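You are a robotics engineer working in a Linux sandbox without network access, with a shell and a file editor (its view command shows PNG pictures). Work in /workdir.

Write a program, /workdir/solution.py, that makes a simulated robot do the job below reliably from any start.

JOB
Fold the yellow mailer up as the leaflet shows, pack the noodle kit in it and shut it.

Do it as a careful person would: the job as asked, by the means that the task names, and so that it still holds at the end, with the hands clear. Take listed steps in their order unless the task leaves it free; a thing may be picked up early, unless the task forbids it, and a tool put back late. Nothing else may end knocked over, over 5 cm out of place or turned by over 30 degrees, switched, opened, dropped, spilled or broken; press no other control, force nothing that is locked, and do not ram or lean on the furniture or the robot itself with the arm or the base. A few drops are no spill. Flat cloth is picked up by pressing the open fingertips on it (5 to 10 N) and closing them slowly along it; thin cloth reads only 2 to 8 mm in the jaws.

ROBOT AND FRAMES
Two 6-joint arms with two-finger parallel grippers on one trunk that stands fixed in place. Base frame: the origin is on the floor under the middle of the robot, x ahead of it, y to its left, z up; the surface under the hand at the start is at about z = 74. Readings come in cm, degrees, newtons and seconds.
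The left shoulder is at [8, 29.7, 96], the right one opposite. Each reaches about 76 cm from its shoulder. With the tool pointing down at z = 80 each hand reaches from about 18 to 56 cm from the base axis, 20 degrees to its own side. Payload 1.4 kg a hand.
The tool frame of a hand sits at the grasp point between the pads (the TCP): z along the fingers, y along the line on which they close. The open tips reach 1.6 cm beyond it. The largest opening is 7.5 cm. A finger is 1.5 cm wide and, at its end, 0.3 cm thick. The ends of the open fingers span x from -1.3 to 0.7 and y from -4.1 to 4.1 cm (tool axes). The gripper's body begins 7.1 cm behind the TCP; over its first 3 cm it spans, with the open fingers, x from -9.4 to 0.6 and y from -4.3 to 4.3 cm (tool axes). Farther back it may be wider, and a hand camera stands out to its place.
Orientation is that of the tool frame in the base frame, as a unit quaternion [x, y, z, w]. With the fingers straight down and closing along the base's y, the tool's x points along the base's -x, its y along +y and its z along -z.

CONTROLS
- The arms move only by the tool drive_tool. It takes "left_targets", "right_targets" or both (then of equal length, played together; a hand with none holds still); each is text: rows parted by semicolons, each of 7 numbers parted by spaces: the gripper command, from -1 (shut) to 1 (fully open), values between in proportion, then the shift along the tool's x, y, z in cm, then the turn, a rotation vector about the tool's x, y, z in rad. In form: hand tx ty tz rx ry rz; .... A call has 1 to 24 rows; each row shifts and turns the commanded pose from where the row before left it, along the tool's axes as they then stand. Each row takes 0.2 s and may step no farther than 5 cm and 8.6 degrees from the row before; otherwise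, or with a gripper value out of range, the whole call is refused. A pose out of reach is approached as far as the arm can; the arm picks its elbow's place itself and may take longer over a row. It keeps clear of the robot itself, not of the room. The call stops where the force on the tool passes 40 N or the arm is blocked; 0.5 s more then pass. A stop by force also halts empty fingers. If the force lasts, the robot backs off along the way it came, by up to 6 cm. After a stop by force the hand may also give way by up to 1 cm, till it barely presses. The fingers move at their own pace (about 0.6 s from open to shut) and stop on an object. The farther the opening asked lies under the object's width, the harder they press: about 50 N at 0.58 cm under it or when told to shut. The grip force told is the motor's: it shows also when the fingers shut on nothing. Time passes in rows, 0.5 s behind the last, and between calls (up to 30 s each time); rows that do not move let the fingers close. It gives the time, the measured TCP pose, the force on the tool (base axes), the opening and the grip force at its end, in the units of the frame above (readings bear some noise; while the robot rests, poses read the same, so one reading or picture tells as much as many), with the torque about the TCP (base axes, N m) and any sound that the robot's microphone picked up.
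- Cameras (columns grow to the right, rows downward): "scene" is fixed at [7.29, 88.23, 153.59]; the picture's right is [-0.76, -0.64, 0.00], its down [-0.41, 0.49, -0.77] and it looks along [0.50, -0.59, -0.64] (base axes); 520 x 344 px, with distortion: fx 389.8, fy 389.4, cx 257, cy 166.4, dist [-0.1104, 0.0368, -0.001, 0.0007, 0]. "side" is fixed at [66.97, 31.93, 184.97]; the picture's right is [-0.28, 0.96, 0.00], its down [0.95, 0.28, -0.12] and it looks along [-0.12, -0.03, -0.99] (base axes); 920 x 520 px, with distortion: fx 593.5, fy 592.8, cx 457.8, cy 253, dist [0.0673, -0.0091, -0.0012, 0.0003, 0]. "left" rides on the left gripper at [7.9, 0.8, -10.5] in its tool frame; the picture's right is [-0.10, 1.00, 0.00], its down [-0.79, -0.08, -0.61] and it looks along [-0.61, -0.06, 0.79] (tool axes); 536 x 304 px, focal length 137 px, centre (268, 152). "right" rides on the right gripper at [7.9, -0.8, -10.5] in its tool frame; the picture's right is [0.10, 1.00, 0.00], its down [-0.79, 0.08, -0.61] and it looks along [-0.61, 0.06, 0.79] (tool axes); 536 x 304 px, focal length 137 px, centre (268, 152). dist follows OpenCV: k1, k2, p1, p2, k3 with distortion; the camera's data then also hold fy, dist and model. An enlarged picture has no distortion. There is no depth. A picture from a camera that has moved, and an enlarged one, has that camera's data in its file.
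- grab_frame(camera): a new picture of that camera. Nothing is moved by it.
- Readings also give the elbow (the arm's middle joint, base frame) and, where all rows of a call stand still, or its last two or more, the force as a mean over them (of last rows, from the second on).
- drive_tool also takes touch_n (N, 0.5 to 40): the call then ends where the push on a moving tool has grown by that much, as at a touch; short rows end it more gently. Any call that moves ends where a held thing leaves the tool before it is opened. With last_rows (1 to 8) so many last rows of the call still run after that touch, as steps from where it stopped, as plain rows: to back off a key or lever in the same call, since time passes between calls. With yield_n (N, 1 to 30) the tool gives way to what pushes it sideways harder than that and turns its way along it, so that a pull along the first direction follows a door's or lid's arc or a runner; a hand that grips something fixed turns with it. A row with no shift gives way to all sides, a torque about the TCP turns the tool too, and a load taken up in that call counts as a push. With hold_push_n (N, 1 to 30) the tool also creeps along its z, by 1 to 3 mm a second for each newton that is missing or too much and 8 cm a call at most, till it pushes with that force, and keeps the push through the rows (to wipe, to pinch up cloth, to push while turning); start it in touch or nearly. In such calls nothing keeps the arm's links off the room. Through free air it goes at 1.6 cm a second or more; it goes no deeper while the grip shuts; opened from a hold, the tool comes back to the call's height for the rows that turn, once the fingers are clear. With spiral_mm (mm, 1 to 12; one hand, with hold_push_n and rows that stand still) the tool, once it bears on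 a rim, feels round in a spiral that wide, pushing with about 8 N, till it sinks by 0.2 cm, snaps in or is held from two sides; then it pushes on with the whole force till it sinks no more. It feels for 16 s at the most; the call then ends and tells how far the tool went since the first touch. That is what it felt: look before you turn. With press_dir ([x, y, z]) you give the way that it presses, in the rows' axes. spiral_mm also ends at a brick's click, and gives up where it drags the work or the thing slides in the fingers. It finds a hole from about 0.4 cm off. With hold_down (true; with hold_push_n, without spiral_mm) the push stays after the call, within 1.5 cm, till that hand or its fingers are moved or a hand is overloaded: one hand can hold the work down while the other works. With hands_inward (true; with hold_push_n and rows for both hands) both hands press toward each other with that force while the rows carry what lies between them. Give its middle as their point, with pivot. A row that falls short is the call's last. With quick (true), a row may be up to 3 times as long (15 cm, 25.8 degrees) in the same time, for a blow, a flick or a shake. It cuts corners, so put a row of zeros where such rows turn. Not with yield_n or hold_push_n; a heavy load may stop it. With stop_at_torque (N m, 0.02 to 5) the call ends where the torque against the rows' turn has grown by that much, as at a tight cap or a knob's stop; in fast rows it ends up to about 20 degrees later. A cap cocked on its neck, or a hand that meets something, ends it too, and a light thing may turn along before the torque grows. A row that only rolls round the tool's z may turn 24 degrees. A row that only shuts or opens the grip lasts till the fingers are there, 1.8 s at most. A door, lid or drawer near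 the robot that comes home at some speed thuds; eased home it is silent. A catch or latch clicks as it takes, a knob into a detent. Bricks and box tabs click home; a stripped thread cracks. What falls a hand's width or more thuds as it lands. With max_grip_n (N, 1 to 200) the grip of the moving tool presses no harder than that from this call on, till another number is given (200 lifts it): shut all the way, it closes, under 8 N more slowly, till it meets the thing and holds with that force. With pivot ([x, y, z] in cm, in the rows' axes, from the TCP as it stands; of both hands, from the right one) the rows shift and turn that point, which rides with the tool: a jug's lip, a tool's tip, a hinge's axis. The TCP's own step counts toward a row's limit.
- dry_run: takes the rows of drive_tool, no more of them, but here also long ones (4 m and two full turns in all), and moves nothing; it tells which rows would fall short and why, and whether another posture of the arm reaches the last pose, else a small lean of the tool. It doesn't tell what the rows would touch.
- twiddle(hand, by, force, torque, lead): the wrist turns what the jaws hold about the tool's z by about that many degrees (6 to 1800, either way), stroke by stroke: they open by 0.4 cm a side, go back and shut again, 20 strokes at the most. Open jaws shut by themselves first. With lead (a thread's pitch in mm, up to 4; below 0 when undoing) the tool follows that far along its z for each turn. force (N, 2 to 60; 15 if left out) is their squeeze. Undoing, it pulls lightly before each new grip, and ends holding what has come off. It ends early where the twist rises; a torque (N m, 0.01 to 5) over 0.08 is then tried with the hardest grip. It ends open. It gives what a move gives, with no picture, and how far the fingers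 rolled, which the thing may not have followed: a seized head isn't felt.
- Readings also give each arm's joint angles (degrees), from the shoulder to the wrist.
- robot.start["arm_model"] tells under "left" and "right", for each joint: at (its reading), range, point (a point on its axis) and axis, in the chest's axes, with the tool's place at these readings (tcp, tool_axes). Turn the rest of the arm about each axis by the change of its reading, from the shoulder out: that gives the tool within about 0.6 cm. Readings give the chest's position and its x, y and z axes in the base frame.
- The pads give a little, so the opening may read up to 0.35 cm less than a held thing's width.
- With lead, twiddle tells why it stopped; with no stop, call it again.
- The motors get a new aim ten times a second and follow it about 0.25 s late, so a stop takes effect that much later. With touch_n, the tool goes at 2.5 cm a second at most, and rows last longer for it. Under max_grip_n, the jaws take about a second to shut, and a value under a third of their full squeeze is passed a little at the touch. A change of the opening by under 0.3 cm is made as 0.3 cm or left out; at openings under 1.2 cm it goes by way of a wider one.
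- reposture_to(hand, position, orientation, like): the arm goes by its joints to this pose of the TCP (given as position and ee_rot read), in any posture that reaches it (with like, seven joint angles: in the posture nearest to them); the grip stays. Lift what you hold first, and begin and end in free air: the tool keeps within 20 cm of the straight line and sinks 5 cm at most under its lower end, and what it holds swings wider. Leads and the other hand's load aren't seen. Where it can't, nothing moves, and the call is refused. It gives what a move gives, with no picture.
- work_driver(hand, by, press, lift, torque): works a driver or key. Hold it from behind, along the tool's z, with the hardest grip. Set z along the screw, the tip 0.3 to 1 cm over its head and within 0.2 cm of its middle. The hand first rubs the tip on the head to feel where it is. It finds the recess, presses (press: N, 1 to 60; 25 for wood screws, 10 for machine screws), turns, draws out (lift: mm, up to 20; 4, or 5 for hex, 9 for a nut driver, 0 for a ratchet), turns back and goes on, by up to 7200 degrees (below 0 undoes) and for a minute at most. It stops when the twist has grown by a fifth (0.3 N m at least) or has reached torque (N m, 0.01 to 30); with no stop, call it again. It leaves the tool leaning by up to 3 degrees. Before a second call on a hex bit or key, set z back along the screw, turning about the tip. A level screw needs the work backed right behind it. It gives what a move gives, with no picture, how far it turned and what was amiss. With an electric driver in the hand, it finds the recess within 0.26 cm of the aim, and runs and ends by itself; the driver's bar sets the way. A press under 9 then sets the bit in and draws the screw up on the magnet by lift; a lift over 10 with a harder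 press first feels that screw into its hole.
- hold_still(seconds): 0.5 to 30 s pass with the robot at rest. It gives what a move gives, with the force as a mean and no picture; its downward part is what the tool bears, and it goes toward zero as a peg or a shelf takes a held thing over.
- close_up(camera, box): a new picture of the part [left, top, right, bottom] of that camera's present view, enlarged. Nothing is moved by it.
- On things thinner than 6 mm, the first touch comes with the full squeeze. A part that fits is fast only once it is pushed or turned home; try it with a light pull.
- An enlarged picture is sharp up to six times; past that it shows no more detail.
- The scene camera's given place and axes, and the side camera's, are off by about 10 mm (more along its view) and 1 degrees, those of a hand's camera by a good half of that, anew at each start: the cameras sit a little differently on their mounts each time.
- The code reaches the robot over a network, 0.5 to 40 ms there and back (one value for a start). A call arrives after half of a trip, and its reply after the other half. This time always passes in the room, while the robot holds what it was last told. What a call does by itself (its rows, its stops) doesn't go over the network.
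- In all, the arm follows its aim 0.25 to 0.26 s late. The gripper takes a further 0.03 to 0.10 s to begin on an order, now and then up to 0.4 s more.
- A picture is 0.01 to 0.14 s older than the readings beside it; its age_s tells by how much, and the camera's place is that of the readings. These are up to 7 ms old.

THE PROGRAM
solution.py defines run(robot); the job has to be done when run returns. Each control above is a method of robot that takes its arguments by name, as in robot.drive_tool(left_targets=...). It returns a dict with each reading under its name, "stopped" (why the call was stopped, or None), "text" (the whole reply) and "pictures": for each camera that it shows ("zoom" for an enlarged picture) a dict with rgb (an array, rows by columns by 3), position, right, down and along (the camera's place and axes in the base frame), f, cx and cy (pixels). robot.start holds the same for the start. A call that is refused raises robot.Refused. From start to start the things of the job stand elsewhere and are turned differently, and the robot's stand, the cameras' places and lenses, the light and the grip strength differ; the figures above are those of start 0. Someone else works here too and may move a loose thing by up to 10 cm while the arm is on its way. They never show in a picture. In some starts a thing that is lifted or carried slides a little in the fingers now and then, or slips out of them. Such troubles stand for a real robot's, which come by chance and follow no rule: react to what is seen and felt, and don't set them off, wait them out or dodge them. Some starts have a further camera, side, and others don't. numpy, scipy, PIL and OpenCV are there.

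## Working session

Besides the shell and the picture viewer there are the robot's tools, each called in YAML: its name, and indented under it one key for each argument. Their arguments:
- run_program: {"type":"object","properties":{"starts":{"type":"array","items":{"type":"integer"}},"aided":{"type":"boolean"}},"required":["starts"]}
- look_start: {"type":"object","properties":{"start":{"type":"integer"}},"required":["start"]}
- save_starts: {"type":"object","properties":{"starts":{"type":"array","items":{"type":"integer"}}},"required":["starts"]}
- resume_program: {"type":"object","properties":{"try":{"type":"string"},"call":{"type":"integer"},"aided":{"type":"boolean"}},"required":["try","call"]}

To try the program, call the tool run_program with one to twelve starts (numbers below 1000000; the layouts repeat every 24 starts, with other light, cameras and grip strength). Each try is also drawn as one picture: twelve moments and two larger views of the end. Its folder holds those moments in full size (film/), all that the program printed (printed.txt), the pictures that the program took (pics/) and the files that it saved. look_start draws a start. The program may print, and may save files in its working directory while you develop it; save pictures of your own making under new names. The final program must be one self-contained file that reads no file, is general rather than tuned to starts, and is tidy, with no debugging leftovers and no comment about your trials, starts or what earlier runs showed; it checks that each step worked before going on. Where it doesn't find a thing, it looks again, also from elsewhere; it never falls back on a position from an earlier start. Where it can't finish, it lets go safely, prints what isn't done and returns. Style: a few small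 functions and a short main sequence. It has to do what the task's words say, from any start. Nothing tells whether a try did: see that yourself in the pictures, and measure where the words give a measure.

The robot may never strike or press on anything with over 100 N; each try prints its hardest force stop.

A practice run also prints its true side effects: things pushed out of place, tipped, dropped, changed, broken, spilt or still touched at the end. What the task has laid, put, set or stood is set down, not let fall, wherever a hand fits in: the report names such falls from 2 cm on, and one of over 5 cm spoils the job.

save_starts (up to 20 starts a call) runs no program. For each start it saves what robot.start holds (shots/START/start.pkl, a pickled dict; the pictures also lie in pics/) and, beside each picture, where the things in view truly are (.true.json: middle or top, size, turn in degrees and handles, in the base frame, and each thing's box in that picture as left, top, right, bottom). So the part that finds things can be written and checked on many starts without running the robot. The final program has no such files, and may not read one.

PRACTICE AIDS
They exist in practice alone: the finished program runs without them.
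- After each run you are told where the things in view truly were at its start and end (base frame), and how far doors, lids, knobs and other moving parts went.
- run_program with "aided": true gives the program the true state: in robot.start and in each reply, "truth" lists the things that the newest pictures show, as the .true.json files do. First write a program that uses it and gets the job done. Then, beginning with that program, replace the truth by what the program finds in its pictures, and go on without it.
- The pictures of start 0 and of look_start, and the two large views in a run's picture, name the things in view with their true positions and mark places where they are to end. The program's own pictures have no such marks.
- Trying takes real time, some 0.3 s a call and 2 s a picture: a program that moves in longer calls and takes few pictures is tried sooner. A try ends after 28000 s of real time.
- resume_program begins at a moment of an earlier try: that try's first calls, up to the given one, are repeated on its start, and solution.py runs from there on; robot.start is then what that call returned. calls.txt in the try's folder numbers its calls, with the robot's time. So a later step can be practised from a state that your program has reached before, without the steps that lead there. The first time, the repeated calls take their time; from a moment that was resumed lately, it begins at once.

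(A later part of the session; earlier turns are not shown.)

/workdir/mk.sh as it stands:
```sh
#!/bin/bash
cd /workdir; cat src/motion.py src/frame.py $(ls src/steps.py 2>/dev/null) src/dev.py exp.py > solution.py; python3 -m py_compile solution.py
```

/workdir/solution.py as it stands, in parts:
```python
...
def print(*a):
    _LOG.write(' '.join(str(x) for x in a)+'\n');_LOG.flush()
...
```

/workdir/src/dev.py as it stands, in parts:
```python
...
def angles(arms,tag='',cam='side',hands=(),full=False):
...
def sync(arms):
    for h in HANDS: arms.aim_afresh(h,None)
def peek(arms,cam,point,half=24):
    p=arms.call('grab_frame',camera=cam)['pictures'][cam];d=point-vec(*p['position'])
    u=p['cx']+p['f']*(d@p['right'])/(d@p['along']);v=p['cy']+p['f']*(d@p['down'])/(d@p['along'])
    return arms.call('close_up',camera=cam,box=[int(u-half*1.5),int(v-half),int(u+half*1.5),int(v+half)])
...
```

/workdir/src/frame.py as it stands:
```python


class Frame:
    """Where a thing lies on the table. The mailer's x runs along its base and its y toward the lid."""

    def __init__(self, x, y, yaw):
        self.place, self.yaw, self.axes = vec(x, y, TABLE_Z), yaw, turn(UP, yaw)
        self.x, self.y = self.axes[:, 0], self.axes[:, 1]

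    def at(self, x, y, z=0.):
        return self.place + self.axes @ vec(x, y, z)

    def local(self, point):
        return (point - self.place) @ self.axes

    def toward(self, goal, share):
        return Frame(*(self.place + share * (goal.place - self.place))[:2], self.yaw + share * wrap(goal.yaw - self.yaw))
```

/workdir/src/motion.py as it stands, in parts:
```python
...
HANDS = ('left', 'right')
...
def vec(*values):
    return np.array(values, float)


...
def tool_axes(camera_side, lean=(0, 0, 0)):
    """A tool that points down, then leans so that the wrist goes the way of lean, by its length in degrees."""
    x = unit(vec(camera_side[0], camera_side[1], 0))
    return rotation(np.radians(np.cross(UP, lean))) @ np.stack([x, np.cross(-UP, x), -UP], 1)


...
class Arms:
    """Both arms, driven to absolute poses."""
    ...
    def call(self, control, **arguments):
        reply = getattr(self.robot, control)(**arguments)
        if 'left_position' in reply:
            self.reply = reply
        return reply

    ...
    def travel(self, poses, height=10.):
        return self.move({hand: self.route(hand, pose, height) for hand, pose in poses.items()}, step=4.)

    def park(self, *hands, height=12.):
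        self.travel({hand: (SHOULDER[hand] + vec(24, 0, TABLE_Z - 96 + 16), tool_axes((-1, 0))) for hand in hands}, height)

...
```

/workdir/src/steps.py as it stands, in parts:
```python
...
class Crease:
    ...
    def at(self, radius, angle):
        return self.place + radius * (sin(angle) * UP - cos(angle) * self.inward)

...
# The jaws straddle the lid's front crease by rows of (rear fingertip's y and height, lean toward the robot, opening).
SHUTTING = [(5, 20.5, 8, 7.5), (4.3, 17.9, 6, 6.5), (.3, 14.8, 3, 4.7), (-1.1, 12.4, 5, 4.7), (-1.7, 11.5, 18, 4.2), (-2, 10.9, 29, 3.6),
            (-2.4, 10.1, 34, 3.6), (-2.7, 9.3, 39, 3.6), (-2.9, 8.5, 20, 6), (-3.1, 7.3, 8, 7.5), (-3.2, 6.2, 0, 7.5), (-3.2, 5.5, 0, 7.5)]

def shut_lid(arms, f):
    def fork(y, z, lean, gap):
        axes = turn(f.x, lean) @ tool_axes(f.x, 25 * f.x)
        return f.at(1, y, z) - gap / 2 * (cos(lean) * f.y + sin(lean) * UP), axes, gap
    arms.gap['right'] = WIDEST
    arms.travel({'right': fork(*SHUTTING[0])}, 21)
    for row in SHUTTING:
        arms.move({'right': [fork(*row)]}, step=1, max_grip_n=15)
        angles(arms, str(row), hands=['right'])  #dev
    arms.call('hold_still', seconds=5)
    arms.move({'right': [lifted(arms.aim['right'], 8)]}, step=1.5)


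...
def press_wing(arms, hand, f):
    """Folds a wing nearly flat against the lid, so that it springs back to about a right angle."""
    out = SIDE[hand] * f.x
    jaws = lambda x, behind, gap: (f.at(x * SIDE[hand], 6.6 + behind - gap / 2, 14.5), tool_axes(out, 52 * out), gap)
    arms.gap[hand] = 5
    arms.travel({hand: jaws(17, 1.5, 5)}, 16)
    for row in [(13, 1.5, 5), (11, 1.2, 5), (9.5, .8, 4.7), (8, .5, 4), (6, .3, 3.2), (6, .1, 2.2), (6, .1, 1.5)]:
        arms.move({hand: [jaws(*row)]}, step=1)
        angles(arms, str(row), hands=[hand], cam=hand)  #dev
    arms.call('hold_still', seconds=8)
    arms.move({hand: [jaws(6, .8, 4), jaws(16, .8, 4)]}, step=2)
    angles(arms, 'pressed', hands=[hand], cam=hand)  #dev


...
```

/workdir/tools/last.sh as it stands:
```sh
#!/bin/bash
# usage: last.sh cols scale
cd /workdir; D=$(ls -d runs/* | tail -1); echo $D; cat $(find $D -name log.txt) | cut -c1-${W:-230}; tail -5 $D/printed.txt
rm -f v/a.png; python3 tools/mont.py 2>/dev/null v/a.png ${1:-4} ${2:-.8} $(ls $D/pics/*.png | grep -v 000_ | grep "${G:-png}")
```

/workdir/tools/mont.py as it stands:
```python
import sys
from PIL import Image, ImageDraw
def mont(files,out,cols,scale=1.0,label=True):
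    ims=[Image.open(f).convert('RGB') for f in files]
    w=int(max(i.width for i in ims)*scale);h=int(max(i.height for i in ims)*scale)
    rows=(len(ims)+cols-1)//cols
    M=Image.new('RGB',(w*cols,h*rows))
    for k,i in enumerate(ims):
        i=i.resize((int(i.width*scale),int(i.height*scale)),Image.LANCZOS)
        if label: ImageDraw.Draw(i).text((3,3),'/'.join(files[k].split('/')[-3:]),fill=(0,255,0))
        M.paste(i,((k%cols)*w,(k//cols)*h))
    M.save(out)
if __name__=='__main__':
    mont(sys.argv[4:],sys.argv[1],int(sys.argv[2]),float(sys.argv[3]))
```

```bash
cd /workdir; W=160 G=scene tools/last.sh 2 1
```

```text
runs/088_start10
#1 start: M(42.6, 0.6, 74.1, -99.0, 0) BW=89 FW=90 LIW=97 LLW=55 LOW=90 LWT=82 RIW=93 RLW=56 ROW=90 RWT=87  | l tip(-14.1 -0.1 18.7) aim(-14.1 -0.1 18.7) F(1 2 
#9 x: M(40.7, -0.2, 74.1, -92.0, 0) BW=89 FW=91 LIW=97 LLW=55 LOW=90 LWT=82 RIW=93 RLW=55 ROW=90 RWT=87 
#12 (13, 1.5, 5):  | r tip(13.0 5.5 14.4) aim(13.0 5.6 14.5) F(1 2 0) w5.00
#14 (11, 1.2, 5): RLW=73  | r tip(11.0 5.4 14.4) aim(11.0 5.3 14.5) F(0 1 1) w5.00
#16 (9.5, 0.8, 4.7): RLW=91  | r tip(9.6 5.0 14.4) aim(9.5 5.0 14.5) F(1 1 0) w4.70
#18 (8, 0.5, 4): RLW=110  | r tip(8.2 5.0 14.4) aim(8.0 5.1 14.5) F(1 1 -0) w4.01
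#20 (6, 0.3, 3.2): M(40.8, -0.1, 74.1, -91.0, 0) RLW=136  | r tip(6.6 5.1 14.4) aim(6.2 5.1 14.5) F(4 -1 -0) w3.22
#22 (6, 0.1, 2.2): BW=91 RLW=150 TF=-3  | r tip(6.5 5.8 14.5) aim(6.2 5.4 14.5) F(4 1 3) w2.01
#24 (6, 0.1, 1.5): L=-2 RLW=161 TF=-6  | r tip(6.5 6.1 14.4) aim(6.2 5.7 14.5) F(3 -2 0) w1.30
#27 pressed: L=0 RLW=95 TF=-0  | r tip(16.1 4.9 14.4) aim(16.2 5.0 14.5) F(0 -1 0) w4.03
#31 x: M(40.8, -0.1, 74.1, -91.0, 0) BW=91 FW=90 LIW=97 LLW=55 LOW=90 LWT=82 RIW=93 RLW=95 ROW=90 RWT=87 
#36 x: M(40.7, -0.3, 74.1, -93.0, 0) BW=91 FW=91 LIW=97 LLW=55 LOW=90 LWT=82 RIW=93 RLW=95 ROW=90 RWT=87 
#39 (13, 1.5, 5):  | l tip(-13.0 5.6 14.4) aim(-13.0 5.6 14.5) F(0 2 -0) w5.05
#41 (11, 1.2, 5): LLW=72  | l tip(-11.0 5.4 14.3) aim(-11.0 5.3 14.5) F(-0 2 -1) w5.05
#43 (9.5, 0.8, 4.7): LLW=92  | l tip(-9.7 5.2 14.4) aim(-9.5 5.0 14.5) F(-0 2 0) w4.75
#45 (8, 0.5, 4): L=-3 LLW=112  | l tip(-8.2 5.1 14.5) aim(-8.0 5.1 14.5) F(-0 -1 -0) w4.07
#47 (6, 0.3, 3.2): M(40.9, -0.4, 74.1, -94.0, 0) LLW=134  | l tip(-6.6 5.1 14.6) aim(-6.2 5.0 14.5) F(-5 -1 0) w3.20
#49 (6, 0.1, 2.2): LLW=148 TF=-4  | l tip(-6.6 5.6 14.6) aim(-6.3 5.3 14.5) F(-3 -1 1) w2.01
#51 (6, 0.1, 1.5): LLW=158  | l tip(-6.6 5.9 14.6) aim(-6.3 5.6 14.5) F(-4 -2 2) w1.41
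#54 pressed: L=0 LLW=94 TF=-1  | l tip(-16.4 4.8 14.5) aim(-16.3 4.9 14.5) F(1 -2 0) w4.01
#58 x: M(40.9, -0.5, 74.1, -94.0, 0) BW=90 FW=91 LIW=97 LLW=94 LOW=90 LWT=82 RIW=93 RLW=95 ROW=90 RWT=87 
  !slack right 0 2 [ 0.  3. 91. 86. -0.  0.]
#61 tuck pinched: M(41.1, -0.5, 74.1, -96.0, 0) L=2 TF=6  | r tip(0.8 5.9 21.1) aim(0.8 6.0 21.3) F(2 -2 -1) w0.14
#64 tuck over: M(41.0, -0.3, 74.1, -95.0, 0) BW=87 L=-22 TF=111  | r tip(1.6 9.9 19.9) aim(1.0 9.6 17.5) F(2 -1 6) w0.14
#66 tuck free: BW=91 L=0 TF=66  | r tip(4.4 -1.2 22.4) aim(4.1 -1.2 22.3) F(-1 1 0) w3.96
#67 x: M(41.0, -0.2, 74.1, -95.0, 0) BW=91 FW=91 LIW=97 LLW=94 LOW=90 LWT=82 RIW=93 RLW=95 ROW=90 RWT=87 TF=66 
#69 x: M(41.0, -0.2, 74.1, -95.0, 0) BW=91 FW=91 LIW=97 LLW=94 LOW=90 LWT=82 RIW=93 RLW=95 ROW=90 RWT=87 TF=66 
```

```bash
cd /workdir; python3 - <<'E'
import re
s=open('src/steps.py').read()
i=s.index('SHUTTING = ');j=s.index('def shut_lid')
s=s[:i]+'''SHUTTING = [(8.5, 23, 0, 6), (7.8, 20.5, 0, 5.5), (6, 18.2, 0, 5.1), (4, 16.5, 0, 4.1), (3.3, 14.8, 0, 3.5), (1.4, 13.8, 12, 3.5), (-.3, 12.2, 26, 3.5),
            (-1.4, 10.6, 36, 3.5), (-2, 9.1, 42, 3.5), (-2.1, 8.9, 15, 4.5), (-2.3, 8.6, 0, 7.5), (-3, 7.3, 0, 7.5), (-3.5, 6.4, 0, 7.5), (-3.5, 5.9, 0, 7.5)]


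'''+s[j:]
s=s.replace("arms.travel({'right': fork(*SHUTTING[0])}, 21)","arms.travel({'right': fork(*SHUTTING[0])}, 24)")
s=s.replace("        angles(arms, str(row), hands=['right'])  #dev\n    arms.call('hold_still', seconds=5)","        angles(arms, str(row), hands=['right'], cam='scene')  #dev\n    arms.call('hold_still', seconds=5)")
s=s.replace("(6, .1, 2.2), (6, .1, 1.5)]","(6, .1, 2.2)]")
open('src/steps.py','w').write(s)
E
cat > exp.py <<'E'
def main(robot):
    arms=Arms(robot);f=angles(arms,'start',hands=HANDS,full=True);sync(arms)
    S=lambda:angles(arms,'x',full=True)
    arms.travel({'left':(vec(25,45,90),tool_axes((-1,0)))})
    shut_lid(arms,f);S()
    arms.park('right');S();arms.call('hold_still',seconds=20);f=S()
    peek(arms,'scene',f.at(0,0,5),35)
E
./mk.sh; wc -l runs/088_start10/calls.txt; tail -3 runs/088_start10/calls.txt
```

```text
469 runs/088_start10/calls.txt
467 655.5 s drive_tool
468 655.5 s grab_frame
469 655.5 s grab_frame
```

resume_program:
  try: "runs/088_start10"
  call: 468
  aided: true

```text
start 10: the program ran to its end; ended at 711 s after 42 calls; force stops 0; side effects: none; picture: runs/089_start10/film.png
truly, at the start (base frame, cm): yellow mailer middle [37.1, 2.7, 74.1], turned -106.0 degrees; noodle kit middle [67.0, -23.2, 75.9], turned 130.0 degrees; yellow mailer inside top [37.5, 2.6, 74.2], turned -106.0 degrees; yellow mailer right inner wall middle [31.6, -16.9, 74.1], turned to 0.0 degrees (shut 90.0, open 0.0); yellow mailer right wall top middle [32.5, -13.7, 74.1], turned to 0.0 degrees (shut 90.0, open 0.0); yellow mailer right back ear middle [42.7, -12.7, 74.1], turned to 0.0 degrees (shut 90.0, open 0.0); yellow mailer right outer wall middle [33.4, -10.5, 74.1], turned to 0.0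 degrees (shut 90.0, open 0.0); yellow mailer left front ear middle [31.5, 18.1, 74.1], turned to -0.0 degrees (shut 90.0, open 0.0); yellow mailer front wall middle [27.8, 5.3, 74.1], turned to 0.0 degrees (shut 90.0, open 0.0); yellow mailer left outer wall middle [40.8, 15.9, 74.1], turned to 0.0 degrees (shut 90.0, open 0.0); yellow mailer left wall top middle [41.7, 19.1, 74.1], turned to 0.0 degrees (shut 90.0, open 0.0); yellow mailer right lid wing middle [52.6, -14.3, 74.1], turned to 0.0 degrees (shut 90.0, open 0.0); yellow mailer left inner wall middle [42.6, 22.3, 74.1], turned to 0.0 degrees (shut 90.0, open 0.0); yellow mailer right front ear middle [24.3, -7.5, 74.1], turned to -0.0 degrees (shut 90.0, open 0.0); yellow mailer left back ear middle [49.9, 12.9, 74.1], turned to 0.0 degrees (shut 90.0, open 0.0); yellow mailer back wall middle [46.4, 0.1, 74.1], turned to -0.0 degrees (shut 90.0, open 0.0)
truly, at the end (base frame, cm): yellow mailer middle [40.0, -0.1, 74.1], turned -98.0 degrees; noodle kit middle [40.2, -0.2, 76.1], turned -97.0 degrees; yellow mailer inside top [40.4, -0.2, 74.2], turned -98.0 degrees; yellow mailer right wall top middle [38.5, -10.4, 80.3], turned to 86.7 degrees (shut 90.0, open 0.0); yellow mailer right outer wall middle [38.4, -10.6, 77.2], turned to 89.6 degrees (shut 90.0, open 0.0); yellow mailer right inner wall middle [38.5, -10.1, 77.3], turned to 92.6 degrees (shut 90.0, open 0.0); yellow mailer right lid wing middle [38.4, -9.6, 77.9], turned to 94.7 degrees (shut 90.0, open 0.0); yellow mailer lid middle [40.0, -0.1, 80.3], turned to 89.2 degrees (shut 90.0, open 0.0); yellow mailer tuck flap middle [33.6, 0.8, 77.5], turned to 90.4 degrees (shut 90.0, open 0.0); yellow mailer front wall middle [33.4,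 0.8, 77.2], turned to 89.4 degrees (shut 90.0, open 0.0); yellow mailer back wall middle [46.5, -1.1, 77.2], turned to 90.9 degrees (shut 90.0, open 0.0); yellow mailer left wall top middle [41.5, 10.1, 80.3], turned to 81.9 degrees (shut 90.0, open 0.0); yellow mailer left outer wall middle [41.5, 10.4, 77.2], turned to 89.6 degrees (shut 90.0, open 0.0); yellow mailer left inner wall middle [41.5, 9.8, 77.3], turned to 97.4 degrees (shut 90.0, open 0.0); yellow mailer left lid wing middle [41.2, 9.4, 77.9], turned to 93.9 degrees (shut 90.0, open 0.0)
truly, parts that move: yellow mailer right inner wall turns from 90 (shut) to 0 (open) degrees: 0 at the start, 0 to 92.9 on the way, 92.6 at the end; yellow mailer right wall top turns from 90 (shut) to 0 (open) degrees: 0 at the start, 0 to 87.1 on the way, 86.7 at the end; yellow mailer right back ear turns from 90 (shut) to 0 (open) degrees: 0 at the start, 0 to 0 on the way, 0 at the end; yellow mailer right outer wall turns from 90 (shut) to 0 (open) degrees: 0 at the start, 0 to 89.6 on the way, 89.6 at the end; yellow mailer left front ear turns from 90 (shut) to 0 (open) degrees: -0 at the start, -0 to -0 on the way, -0 at the end; yellow mailer front wall turns from 90 (shut) to 0 (open) degrees: 0 at the start, 0 to 91.2 on the way, 89.4 at the end; yellow mailer left outer wall turns from 90 (shut) to 0 (open) degrees: 0 at the start, 0 to 89.6 on the way, 89.6 at the end; yellow mailer left wall top turns from 90 (shut) to 0 (open) degrees: 0 at the start, 0 to 82 on the way, 81.9 at the end
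```

```bash
cd /workdir; W=160 G=zoom tools/last.sh 2 1
```

```text
runs/089_start10
#1 start: M(41.0, -0.2, 74.1, -95.0, 0) BW=91 FW=91 LIW=97 LLW=94 LOW=90 LWT=82 RIW=93 RLW=95 ROW=90 RWT=87 TF=66  | l tip(-29.2 -13.7 16.0) aim(-29.2 -13.7 16.
  !slack right 4 3 [ 32.  49.  31.  85. -20. -51.]
#7 (8.5, 23, 0, 6):  | r tip(1.1 5.6 22.9) aim(1.0 5.5 23.0) F(-1 3 1) w6.02
#9 (7.8, 20.5, 0, 5.5): TF=86  | r tip(1.0 5.0 20.3) aim(1.0 5.0 20.5) F(-2 2 2) w5.42
#11 (6, 18.2, 0, 5.1): L=9 TF=105  | r tip(1.0 3.2 18.1) aim(1.0 3.5 18.2) F(-1 1 2) w5.12
#13 (4, 16.5, 0, 4.1): L=16 TF=119  | r tip(0.9 1.7 16.6) aim(1.0 2.0 16.5) F(-1 2 3) w4.00
#15 (3.3, 14.8, 0, 3.5): L=21 TF=138  | r tip(0.9 1.6 14.8) aim(1.0 1.6 14.8) F(-1 1 4) w3.46
#17 (1.4, 13.8, 12, 3.5): L=35  | r tip(0.8 -0.1 13.7) aim(1.0 -0.2 13.4) F(-2 1 3) w3.46
#19 (-0.3, 12.2, 26, 3.5): L=52 TF=142  | r tip(0.8 -1.6 11.6) aim(1.0 -1.8 11.4) F(-1 1 3) w3.48
#21 (-1.4, 10.6, 36, 3.5): L=64  | r tip(0.7 -2.6 9.9) aim(1.0 -2.7 9.6) F(0 0 2) w3.48
#23 (-2, 9.1, 42, 3.5): L=75  | r tip(0.9 -3.0 8.4) aim(1.0 -3.2 7.9) F(1 -1 4) w3.48
#25 (-2.1, 8.9, 15, 4.5): L=69 TF=131  | r tip(0.8 -2.7 9.4) aim(1.1 -4.3 8.3) F(2 -2 8) w4.37
#27 (-2.3, 8.6, 0, 7.5): M(40.0, -0.1, 74.1, -98.0, 0) L=76 TF=100  | r tip(1.0 -4.3 8.8) aim(1.3 -5.0 8.6) F(0 -1 1) w7.46
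#29 (-3, 7.3, 0, 7.5): L=86 TF=93  | r tip(0.9 -5.0 7.6) aim(1.3 -5.7 7.3) F(0 1 2) w7.47
#31 (-3.5, 6.4, 0, 7.5): FW=89 L=91 TF=89  | r tip(0.9 -5.2 6.9) aim(1.3 -6.2 6.4) F(1 -0 11) w7.45
#33 (-3.5, 5.9, 0, 7.5):  | r tip(0.9 -5.2 6.8) aim(1.3 -6.2 5.9) F(4 -2 17) w7.44
#36 x: M(40.0, -0.1, 74.1, -98.0, 0) BW=91 FW=89 L=89 LIW=97 LLW=94 LOW=90 LWT=82 RIW=93 RLW=95 ROW=90 RWT=87 TF=90 
#38 x: M(40.0, -0.1, 74.1, -98.0, 0) BW=91 FW=89 L=89 LIW=97 LLW=94 LOW=90 LWT=82 RIW=93 RLW=95 ROW=90 RWT=87 TF=90 
#40 x: M(40.0, -0.1, 74.1, -98.0, 0) BW=91 FW=89 L=89 LIW=97 LLW=94 LOW=90 LWT=82 RIW=93 RLW=95 ROW=90 RWT=87 TF=90 
```

View /workdir/v/a.png

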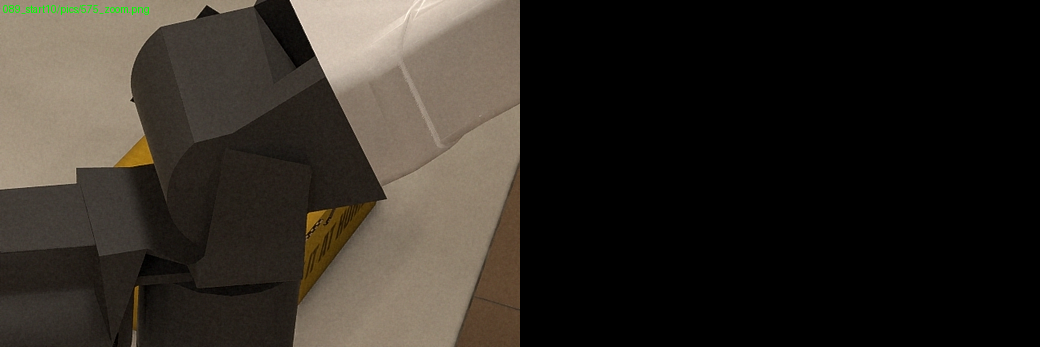

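```bash
cd /workdir; cp src/steps.py src/steps_089.py; cat tools/top.py tools/lay.py; sed -n '/^def drag/,$p' runs/016_start10/solution.py; cat shots/10/pics/000_scene.json | head -50; python3 - <<'E'
import pickle
s=pickle.load(open('/workdir/shots/10/start.pkl','rb'))
print(s.keys())
for k,p in s['pictures'].items(): print(k,{a:(b if a!='rgb' else b.shape) for a,b in p.items()})
E
```

```text
import json,numpy as np,cv2,pickle
from PIL import Image
def proj(c,P):
    d=P-c['position'];z=d@c['along'];x=d@c['right']/z;y=d@c['down']/z
    if 'dist' in c:
        k1,k2,p1,p2,k3=c['dist'];r=x*x+y*y;q=1+k1*r+k2*r*r
        x,y=x*q+2*p1*x*y+p2*(r+2*x*x),y*q+p1*(r+2*y*y)+2*p2*x*y
    return c['cx']+c['f']*x-.5,c['cy']+c.get('fy',c['f'])*y-.5
s=2.6
Y,X=np.meshgrid(np.arange(100*s,-65*s,-1)/s,np.arange(115*s,5*s,-1)/s)
P=np.stack([X,Y,np.full(X.shape,74.)],-1)
ims=[]
for i in range(20):
    c=pickle.load(open(f'shots/{i}/start.pkl','rb'))['pictures']['side']
    u,v=proj(c,P);o=cv2.remap(c['rgb'],u.astype('f4'),v.astype('f4'),cv2.INTER_LINEAR)
    for x in(30,50,70): cv2.line(o,(0,int((115-x)*s)),(999,int((115-x)*s)),(0,0,255),1)
    for y in(-30,0,30): cv2.line(o,(int((100-y)*s),0),(int((100-y)*s),999),(0,0,255),1)
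    cv2.putText(o,str(i),(3,15),0,.5,(0,255,0));ims.append(o)
Image.fromarray(np.vstack([np.hstack(ims[k:k+4]) for k in range(0,20,4)])).save('v/a.png')
import json,pickle,numpy as np,glob
for i in range(24):
    try: s=pickle.load(open(f'shots/{i}/start.pkl','rb'))
    except: continue
    T={}
    for f in glob.glob(f'shots/{i}/pics/*.true.json'):
        for t in json.load(open(f))['things']: T[t['name']]=t
    m=T['yellow mailer'];k=T.get('noodle kit')
    print(i,m['centre'],m['size'],m['yaw'],'kit',k and (k['centre'],k['size'],k['yaw']),'L',s['left_position'],'R',s['right_position'],list(s['pictures']),len(T), [n for n in T if 'mailer' not in n and n!='noodle kit'])
    if i==0: names=set(T)
    if set(T)-names: print(set(T)-names)
def drag(arms,f0,f1,pts,N=8):
    way=[f0.toward(f1,s) for s in np.linspace(0,1,7)]
    lean={h:max(reaching(h,f.at(*p)) for f in way) for h,p in pts.items()}
    print('lean',lean)
    def pose(h,f,z):
        tip=f.at(*pts[h],z);away=tip-SHOULDER[h];away[2]=0
        return tip,tool_axes((-1,0),-lean[h]*unit(away))
    for h in pts: arms.grip[h]=-1
    arms.travel({h:pose(h,f0,2) for h in pts})
    t=arms.feel_down({h:pose(h,f0,1) for h in pts})
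    z={h:t[h][0][2]-TABLE_Z for h in pts};print('z',z)
    arms.move({h:[loaded(h,pose(h,f0,z[h]),-N*UP)] for h in pts});angles(arms,'pressed',hands=pts)
    def force(h):
        d=f1.at(*pts[h])-f0.at(*pts[h]);return -N*UP+.4*N*d/max(3,np.linalg.norm(d))
    arms.move({h:[loaded(h,pose(h,f,z[h]),force(h)) for f in way] for h in pts},step=1.5);angles(arms,'dragged',hands=pts)
    arms.move({h:[pose(h,f1,z[h]+.5),pose(h,f1,4)] for h in pts},step=1.5)
    return angles(arms,'want %s %s'%(f1.place,f1.yaw))
def run(robot):
    arms=Arms(robot);f=angles(arms,'start')
    f=drag(arms,f,Frame(41,3,-65),dict(left=(-14,3),right=(9,0)))
    f=drag(arms,f,Frame(41,2,-25),dict(left=(-5,14),right=(3,-9)))
    f=drag(arms,f,Frame(41,0,0),dict(left=(0,16),right=(0,-9)))
    f=drag(arms,f,Frame(41,0,0),dict(left=(0,16),right=(0,-9)))
{"position": [21.36, 93.65, 150.11], "right": [-0.8847, -0.4662, 0.0], "down": [-0.2852, 0.5413, -0.791], "along": [0.3687, -0.6998, -0.6118], "f": 373.6, "cx": 257.0, "cy": 166.4, "fy": 373.1, "dist": [-0.1104, 0.0368, -0.001, 0.0007, 0], "model": "radial", "age_s": 0.109}dict_keys(['stopped', 'text', 'time', 'left_position', 'left_ee_rot', 'left_ft_force', 'left_torque', 'left_gripper_width', 'left_grip_force', 'left_joint angles', 'left_elbow', 'right_position', 'right_ee_rot', 'right_ft_force', 'right_torque', 'right_gripper_width', 'right_grip_force', 'right_joint angles', 'right_elbow', 'chest position', 'chest axes', 'pictures', 'arm_model'])
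scene {'position': array([ 21.36,  93.65, 150.11]), 'right': array([-0.8847, -0.4662,  0.    ]), 'down': array([-0.2852,  0.5413, -0.791 ]), 'along': array([ 0.3687, -0.6998, -0.6118]), 'f': 373.6, 'cx': 257.0, 'cy': 166.4, 'fy': 373.1, 'dist': array([-0.1104,  0.0368, -0.001 ,  0.0007,  0.    ]), 'model': 'radial', 'age_s': 0.109, 'rgb': (344, 520, 3)}
right {'position': array([ 28.71, -21.84, 105.54]), 'right': array([-0.1012,  0.9948,  0.0072]), 'down': array([0.7835, 0.0752, 0.6169]), 'along': array([ 0.6132,  0.068 , -0.787 ]), 'f': 137.2, 'cx': 268.0, 'cy': 152.0, 'age_s': 0.122, 'rgb': (304, 536, 3)}
left {'position': array([ 23.8 ,  11.44, 107.87]), 'right': array([ 0.102 ,  0.9948, -0.0077]), 'down': array([ 0.7841, -0.0756,  0.6161]), 'along': array([ 0.6123, -0.0689, -0.7876]), 'f': 137.2, 'cx': 268.0, 'cy': 152.0, 'age_s': 0.118, 'rgb': (304, 536, 3)}
side {'position': array([ 65.04,  12.69, 188.44]), 'right': array([-0.6096,  0.7927,  0.    ]), 'down': array([ 0.7916,  0.6087, -0.0538]), 'along': array([-0.0427, -0.0328, -0.9986]), 'f': 411.8, 'cx': 457.8, 'cy': 253.0, 'fy': 411.3, 'dist': array([ 0.0673, -0.0091, -0.0012,  0.0003,  0.    ]), 'model': 'radial', 'age_s': 0.094, 'rgb': (520, 920, 3)}
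```

```bash
cd /workdir; python3 - <<'E'
import pickle,numpy as np,cv2
from PIL import Image
ims=[]
for i in range(20):
    s=pickle.load(open(f'shots/{i}/start.pkl','rb'))['pictures']
    o=cv2.resize(s['left']['rgb'],(322,182),interpolation=cv2.INTER_AREA);cv2.putText(o,str(i),(3,15),0,.5,(0,255,0));ims.append(o)
Image.fromarray(np.vstack([np.hstack(ims[k:k+4]) for k in range(0,20,4)])).save('v/a.png')
E
```

```text
(no output)
```

View /workdir/v/a.png

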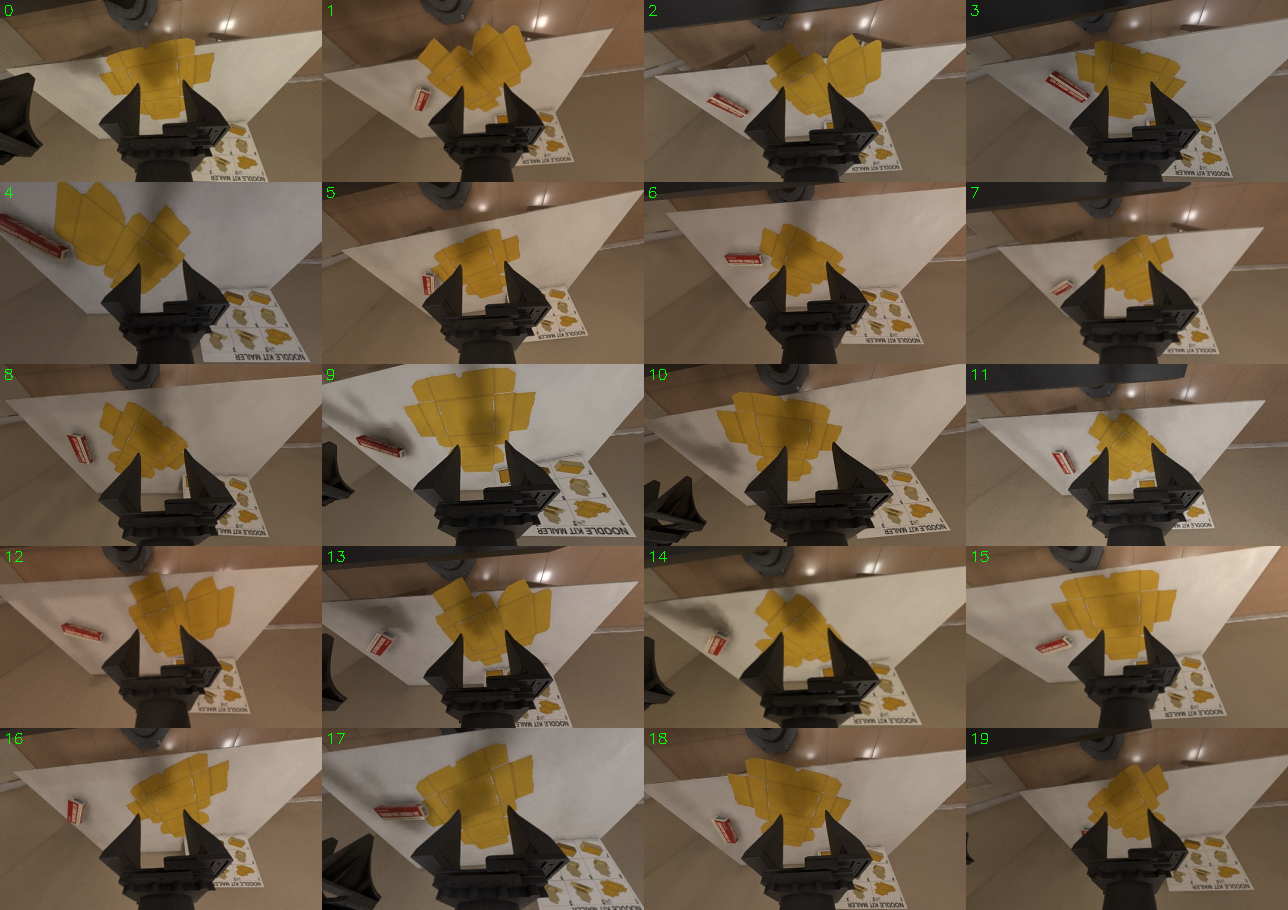

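```bash
cd /workdir; python3 - <<'E'
import pickle,numpy as np,cv2,json,glob,sys
np.set_printoptions(precision=2,suppress=True,linewidth=200)
def proj(c,P):
    d=P-c['position'];z=d@c['along'];x=d@c['right']/z;y=d@c['down']/z
    if 'dist' in c:
        k1,k2,p1,p2,k3=c['dist'];r=x*x+y*y;q=1+k1*r+k2*r*r
        x,y=x*q+2*p1*x*y+p2*(r+2*x*x),y*q+p1*(r+2*y*y)+2*p2*x*y
    return c['cx']+c['f']*x-.5,c['cy']+c.get('fy',c['f'])*y-.5
R={}
for i in range(20):
    s=pickle.load(open(f'shots/{i}/start.pkl','rb'))['pictures']
    for cam,p in s.items():
        im=cv2.blur(p['rgb'].astype('f4'),(3,3))+1
        b=np.log(im[...,1]/im[...,2]);r=np.log(im[...,0]/im[...,1]);g=im[...,1]
        y=(b>.8)&(r<.6)&(g>30)
        y=cv2.erode(y.astype('u1'),np.ones((5,5)))>0
        t=(b<.5)&(g>np.percentile(g,80))
        red=(r>.7)&(im[...,0]>50)
        dark=g<np.percentile(g,5)
        f=lambda m:[np.median(x[m]) if m.any() else np.nan for x in(b,r,g)]
        R.setdefault(cam,[]).append(f(y)+f(t)+f(red)+f(dark))
for c in R:
    a=np.array(R[c]);print(c,'yellow(b r g) table red dark');print(np.nanmin(a,0));print(np.nanmedian(a,0));print(np.nanmax(a,0))
E
ls runs/089_start10/pics | head; cat runs/089_start10/pics/*zoom.json | head -5; cat shots/10/pics/000_side.true.json | head -c 1500
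```

```text
scene yellow(b r g) table red dark
[  1.07   0.27  88.78   0.03   0.05 114.11   0.19   0.77  25.78   0.05   0.07  12.  ]
[  1.19   0.32 103.78   0.11   0.1  140.94   0.28   0.91  39.94   0.19   0.17  20.89]
[  1.28   0.43 139.89   0.16   0.2  199.44   0.39   1.06  53.78   0.59   0.84  32.67]
right yellow(b r g) table red dark
[ 1.08  0.24 75.89  0.03  0.04 97.72  0.18  0.75 20.78  0.09  0.07  8.67]
[  1.19   0.32 108.11   0.11   0.1  137.89   0.28   0.96  39.28   0.21   0.2   19.22]
[  1.33   0.37 133.11   0.17   0.15 168.89   0.38   1.11  54.22   0.32   0.29  30.22]
left yellow(b r g) table red dark
[  1.1    0.26  87.22   0.03   0.04 134.33   0.22   0.84  23.78   0.05   0.08  14.56]
[  1.19   0.31 105.5    0.1    0.09 151.33   0.29   0.97  37.17   0.15   0.15  20.94]
[  1.27   0.38 124.33   0.15   0.16 181.67   0.39   1.11  46.     0.26   0.24  30.44]
side yellow(b r g) table red dark
[  1.08   0.24  88.56   0.02   0.02 112.78   0.15   0.85  22.44   0.03   0.03  10.67]
[  1.2    0.3  102.11   0.1    0.07 142.11   0.3    1.13  32.06   0.12   0.12  25.44]
[  1.29   0.34 129.     0.15   0.13 190.11   0.44   1.37  43.33   0.61   0.9   33.44]
533_side.json
533_side.png
534_side.json
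534_side.png
540_scene.json
540_scene.png
542_scene.json
542_scene.png
544_scene.json
544_scene.png
{"position": [21.36, 93.65, 150.11], "right": [-0.8847, -0.4662, 0.0], "down": [-0.2852, 0.5413, -0.791], "along": [0.3687, -0.6998, -0.6118], "f": 1813.0, "cx": -170.3, "cy": 174.9, "age_s": 0.113}{"time_s": 0.0, "things": [{"name": "yellow mailer", "centre": [37.1, 2.7, 74.1], "size": [21.1, 13.2, 0.2], "yaw": -106.0, "tilt": 0, "foot_top_z": [74.0, 74.2], "box": [445, 129, 530, 218]}, {"name": "noodle kit", "centre": [67.0, -23.2, 75.9], "size": [17.0, 5.6, 3.8], "yaw": 130.0, "tilt": 0, "foot_top_z": [74.0, 77.8], "box": [309, 188, 378, 214]}, {"name": "yellow mailer inside", "top": [37.5, 2.6, 74.2], "size": [17.2, 10.6], "yaw": -106.0}, {"name": "yellow mailer right inner wall", "centre": [31.6, -16.9, 74.1], "handles": [[30.9, -19.1, 74.1]], "moves": "turns", "axis": [-0.96, 0.27, 0.0], "pivot": [32.4, -13.9, 74.1], "now": 0.0, "shut_open": [90.0, 0.0], "box": [419, 94, 468, 138]}, {"name": "yellow mailer right wall top", "centre": [32.5, -13.7, 74.1], "moves": "turns", "axis": [-0.96, 0.27, 0.0], "pivot": [32.5, -13.4, 74.1], "now": 0.0, "shut_open": [90.0, 0.0], "box": [431, 110, 468, 139]}, {"name": "yellow mailer right back ear", "centre": [42.7, -12.7, 74.1], "handles": [[41.6, -14.9, 74.1]], "moves": "turns", "axis": [-0.96, 0.27, 0.0], "pivot": [43.7, -9.9, 74.1], "now": 0.0, "shut_open": [90.0, 0.0], "box": [419, 142, 445, 171]}, {"name": "yellow mailer right outer wall", "centre": [33.4, -10.5, 74.1], "moves": "turns", "axis": [-0.96, 0.27, 0.0], "pivot": [34.2, -7.5, 74.1], "now": 0.0, "shut_open": [90.0, 0.0], "box": [431, 111, 483, 157]}, {"name": "yellow mailer left front ear", "centre": [31.5, 18.1, 74.1], "handles": [[32.5, 20.3, 74.1]], "moves": "
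```

```bash
cd /workdir; python3 - <<'E'
import pickle,numpy as np,cv2,json
from PIL import Image
ims=[]
for i in range(0,20):
    s=pickle.load(open(f'shots/{i}/start.pkl','rb'))['pictures']
    for cam in('right','scene'):
        k=[t for t in json.load(open(f'shots/{i}/pics/000_{cam}.true.json'))['things'] if t['name']=='noodle kit']
        if not k: ims.append(np.zeros((150,150,3),'u1'));continue
        l,t,r,b=k[0]['box'];h=max(r-l,b-t)*.6+4
        o=cv2.warpAffine(s[cam]['rgb'],np.array([[75/h,0,75-(l+r)/2*75/h],[0,75/h,75-(t+b)/2*75/h]]),(150,150),flags=cv2.INTER_CUBIC);cv2.putText(o,str(i),(3,15),0,.5,(0,255,0));ims.append(o)
Image.fromarray(np.vstack([np.hstack(ims[k:k+8]) for k in range(0,40,8)])).save('v/a.png')
E
```

```text
(no output)
```

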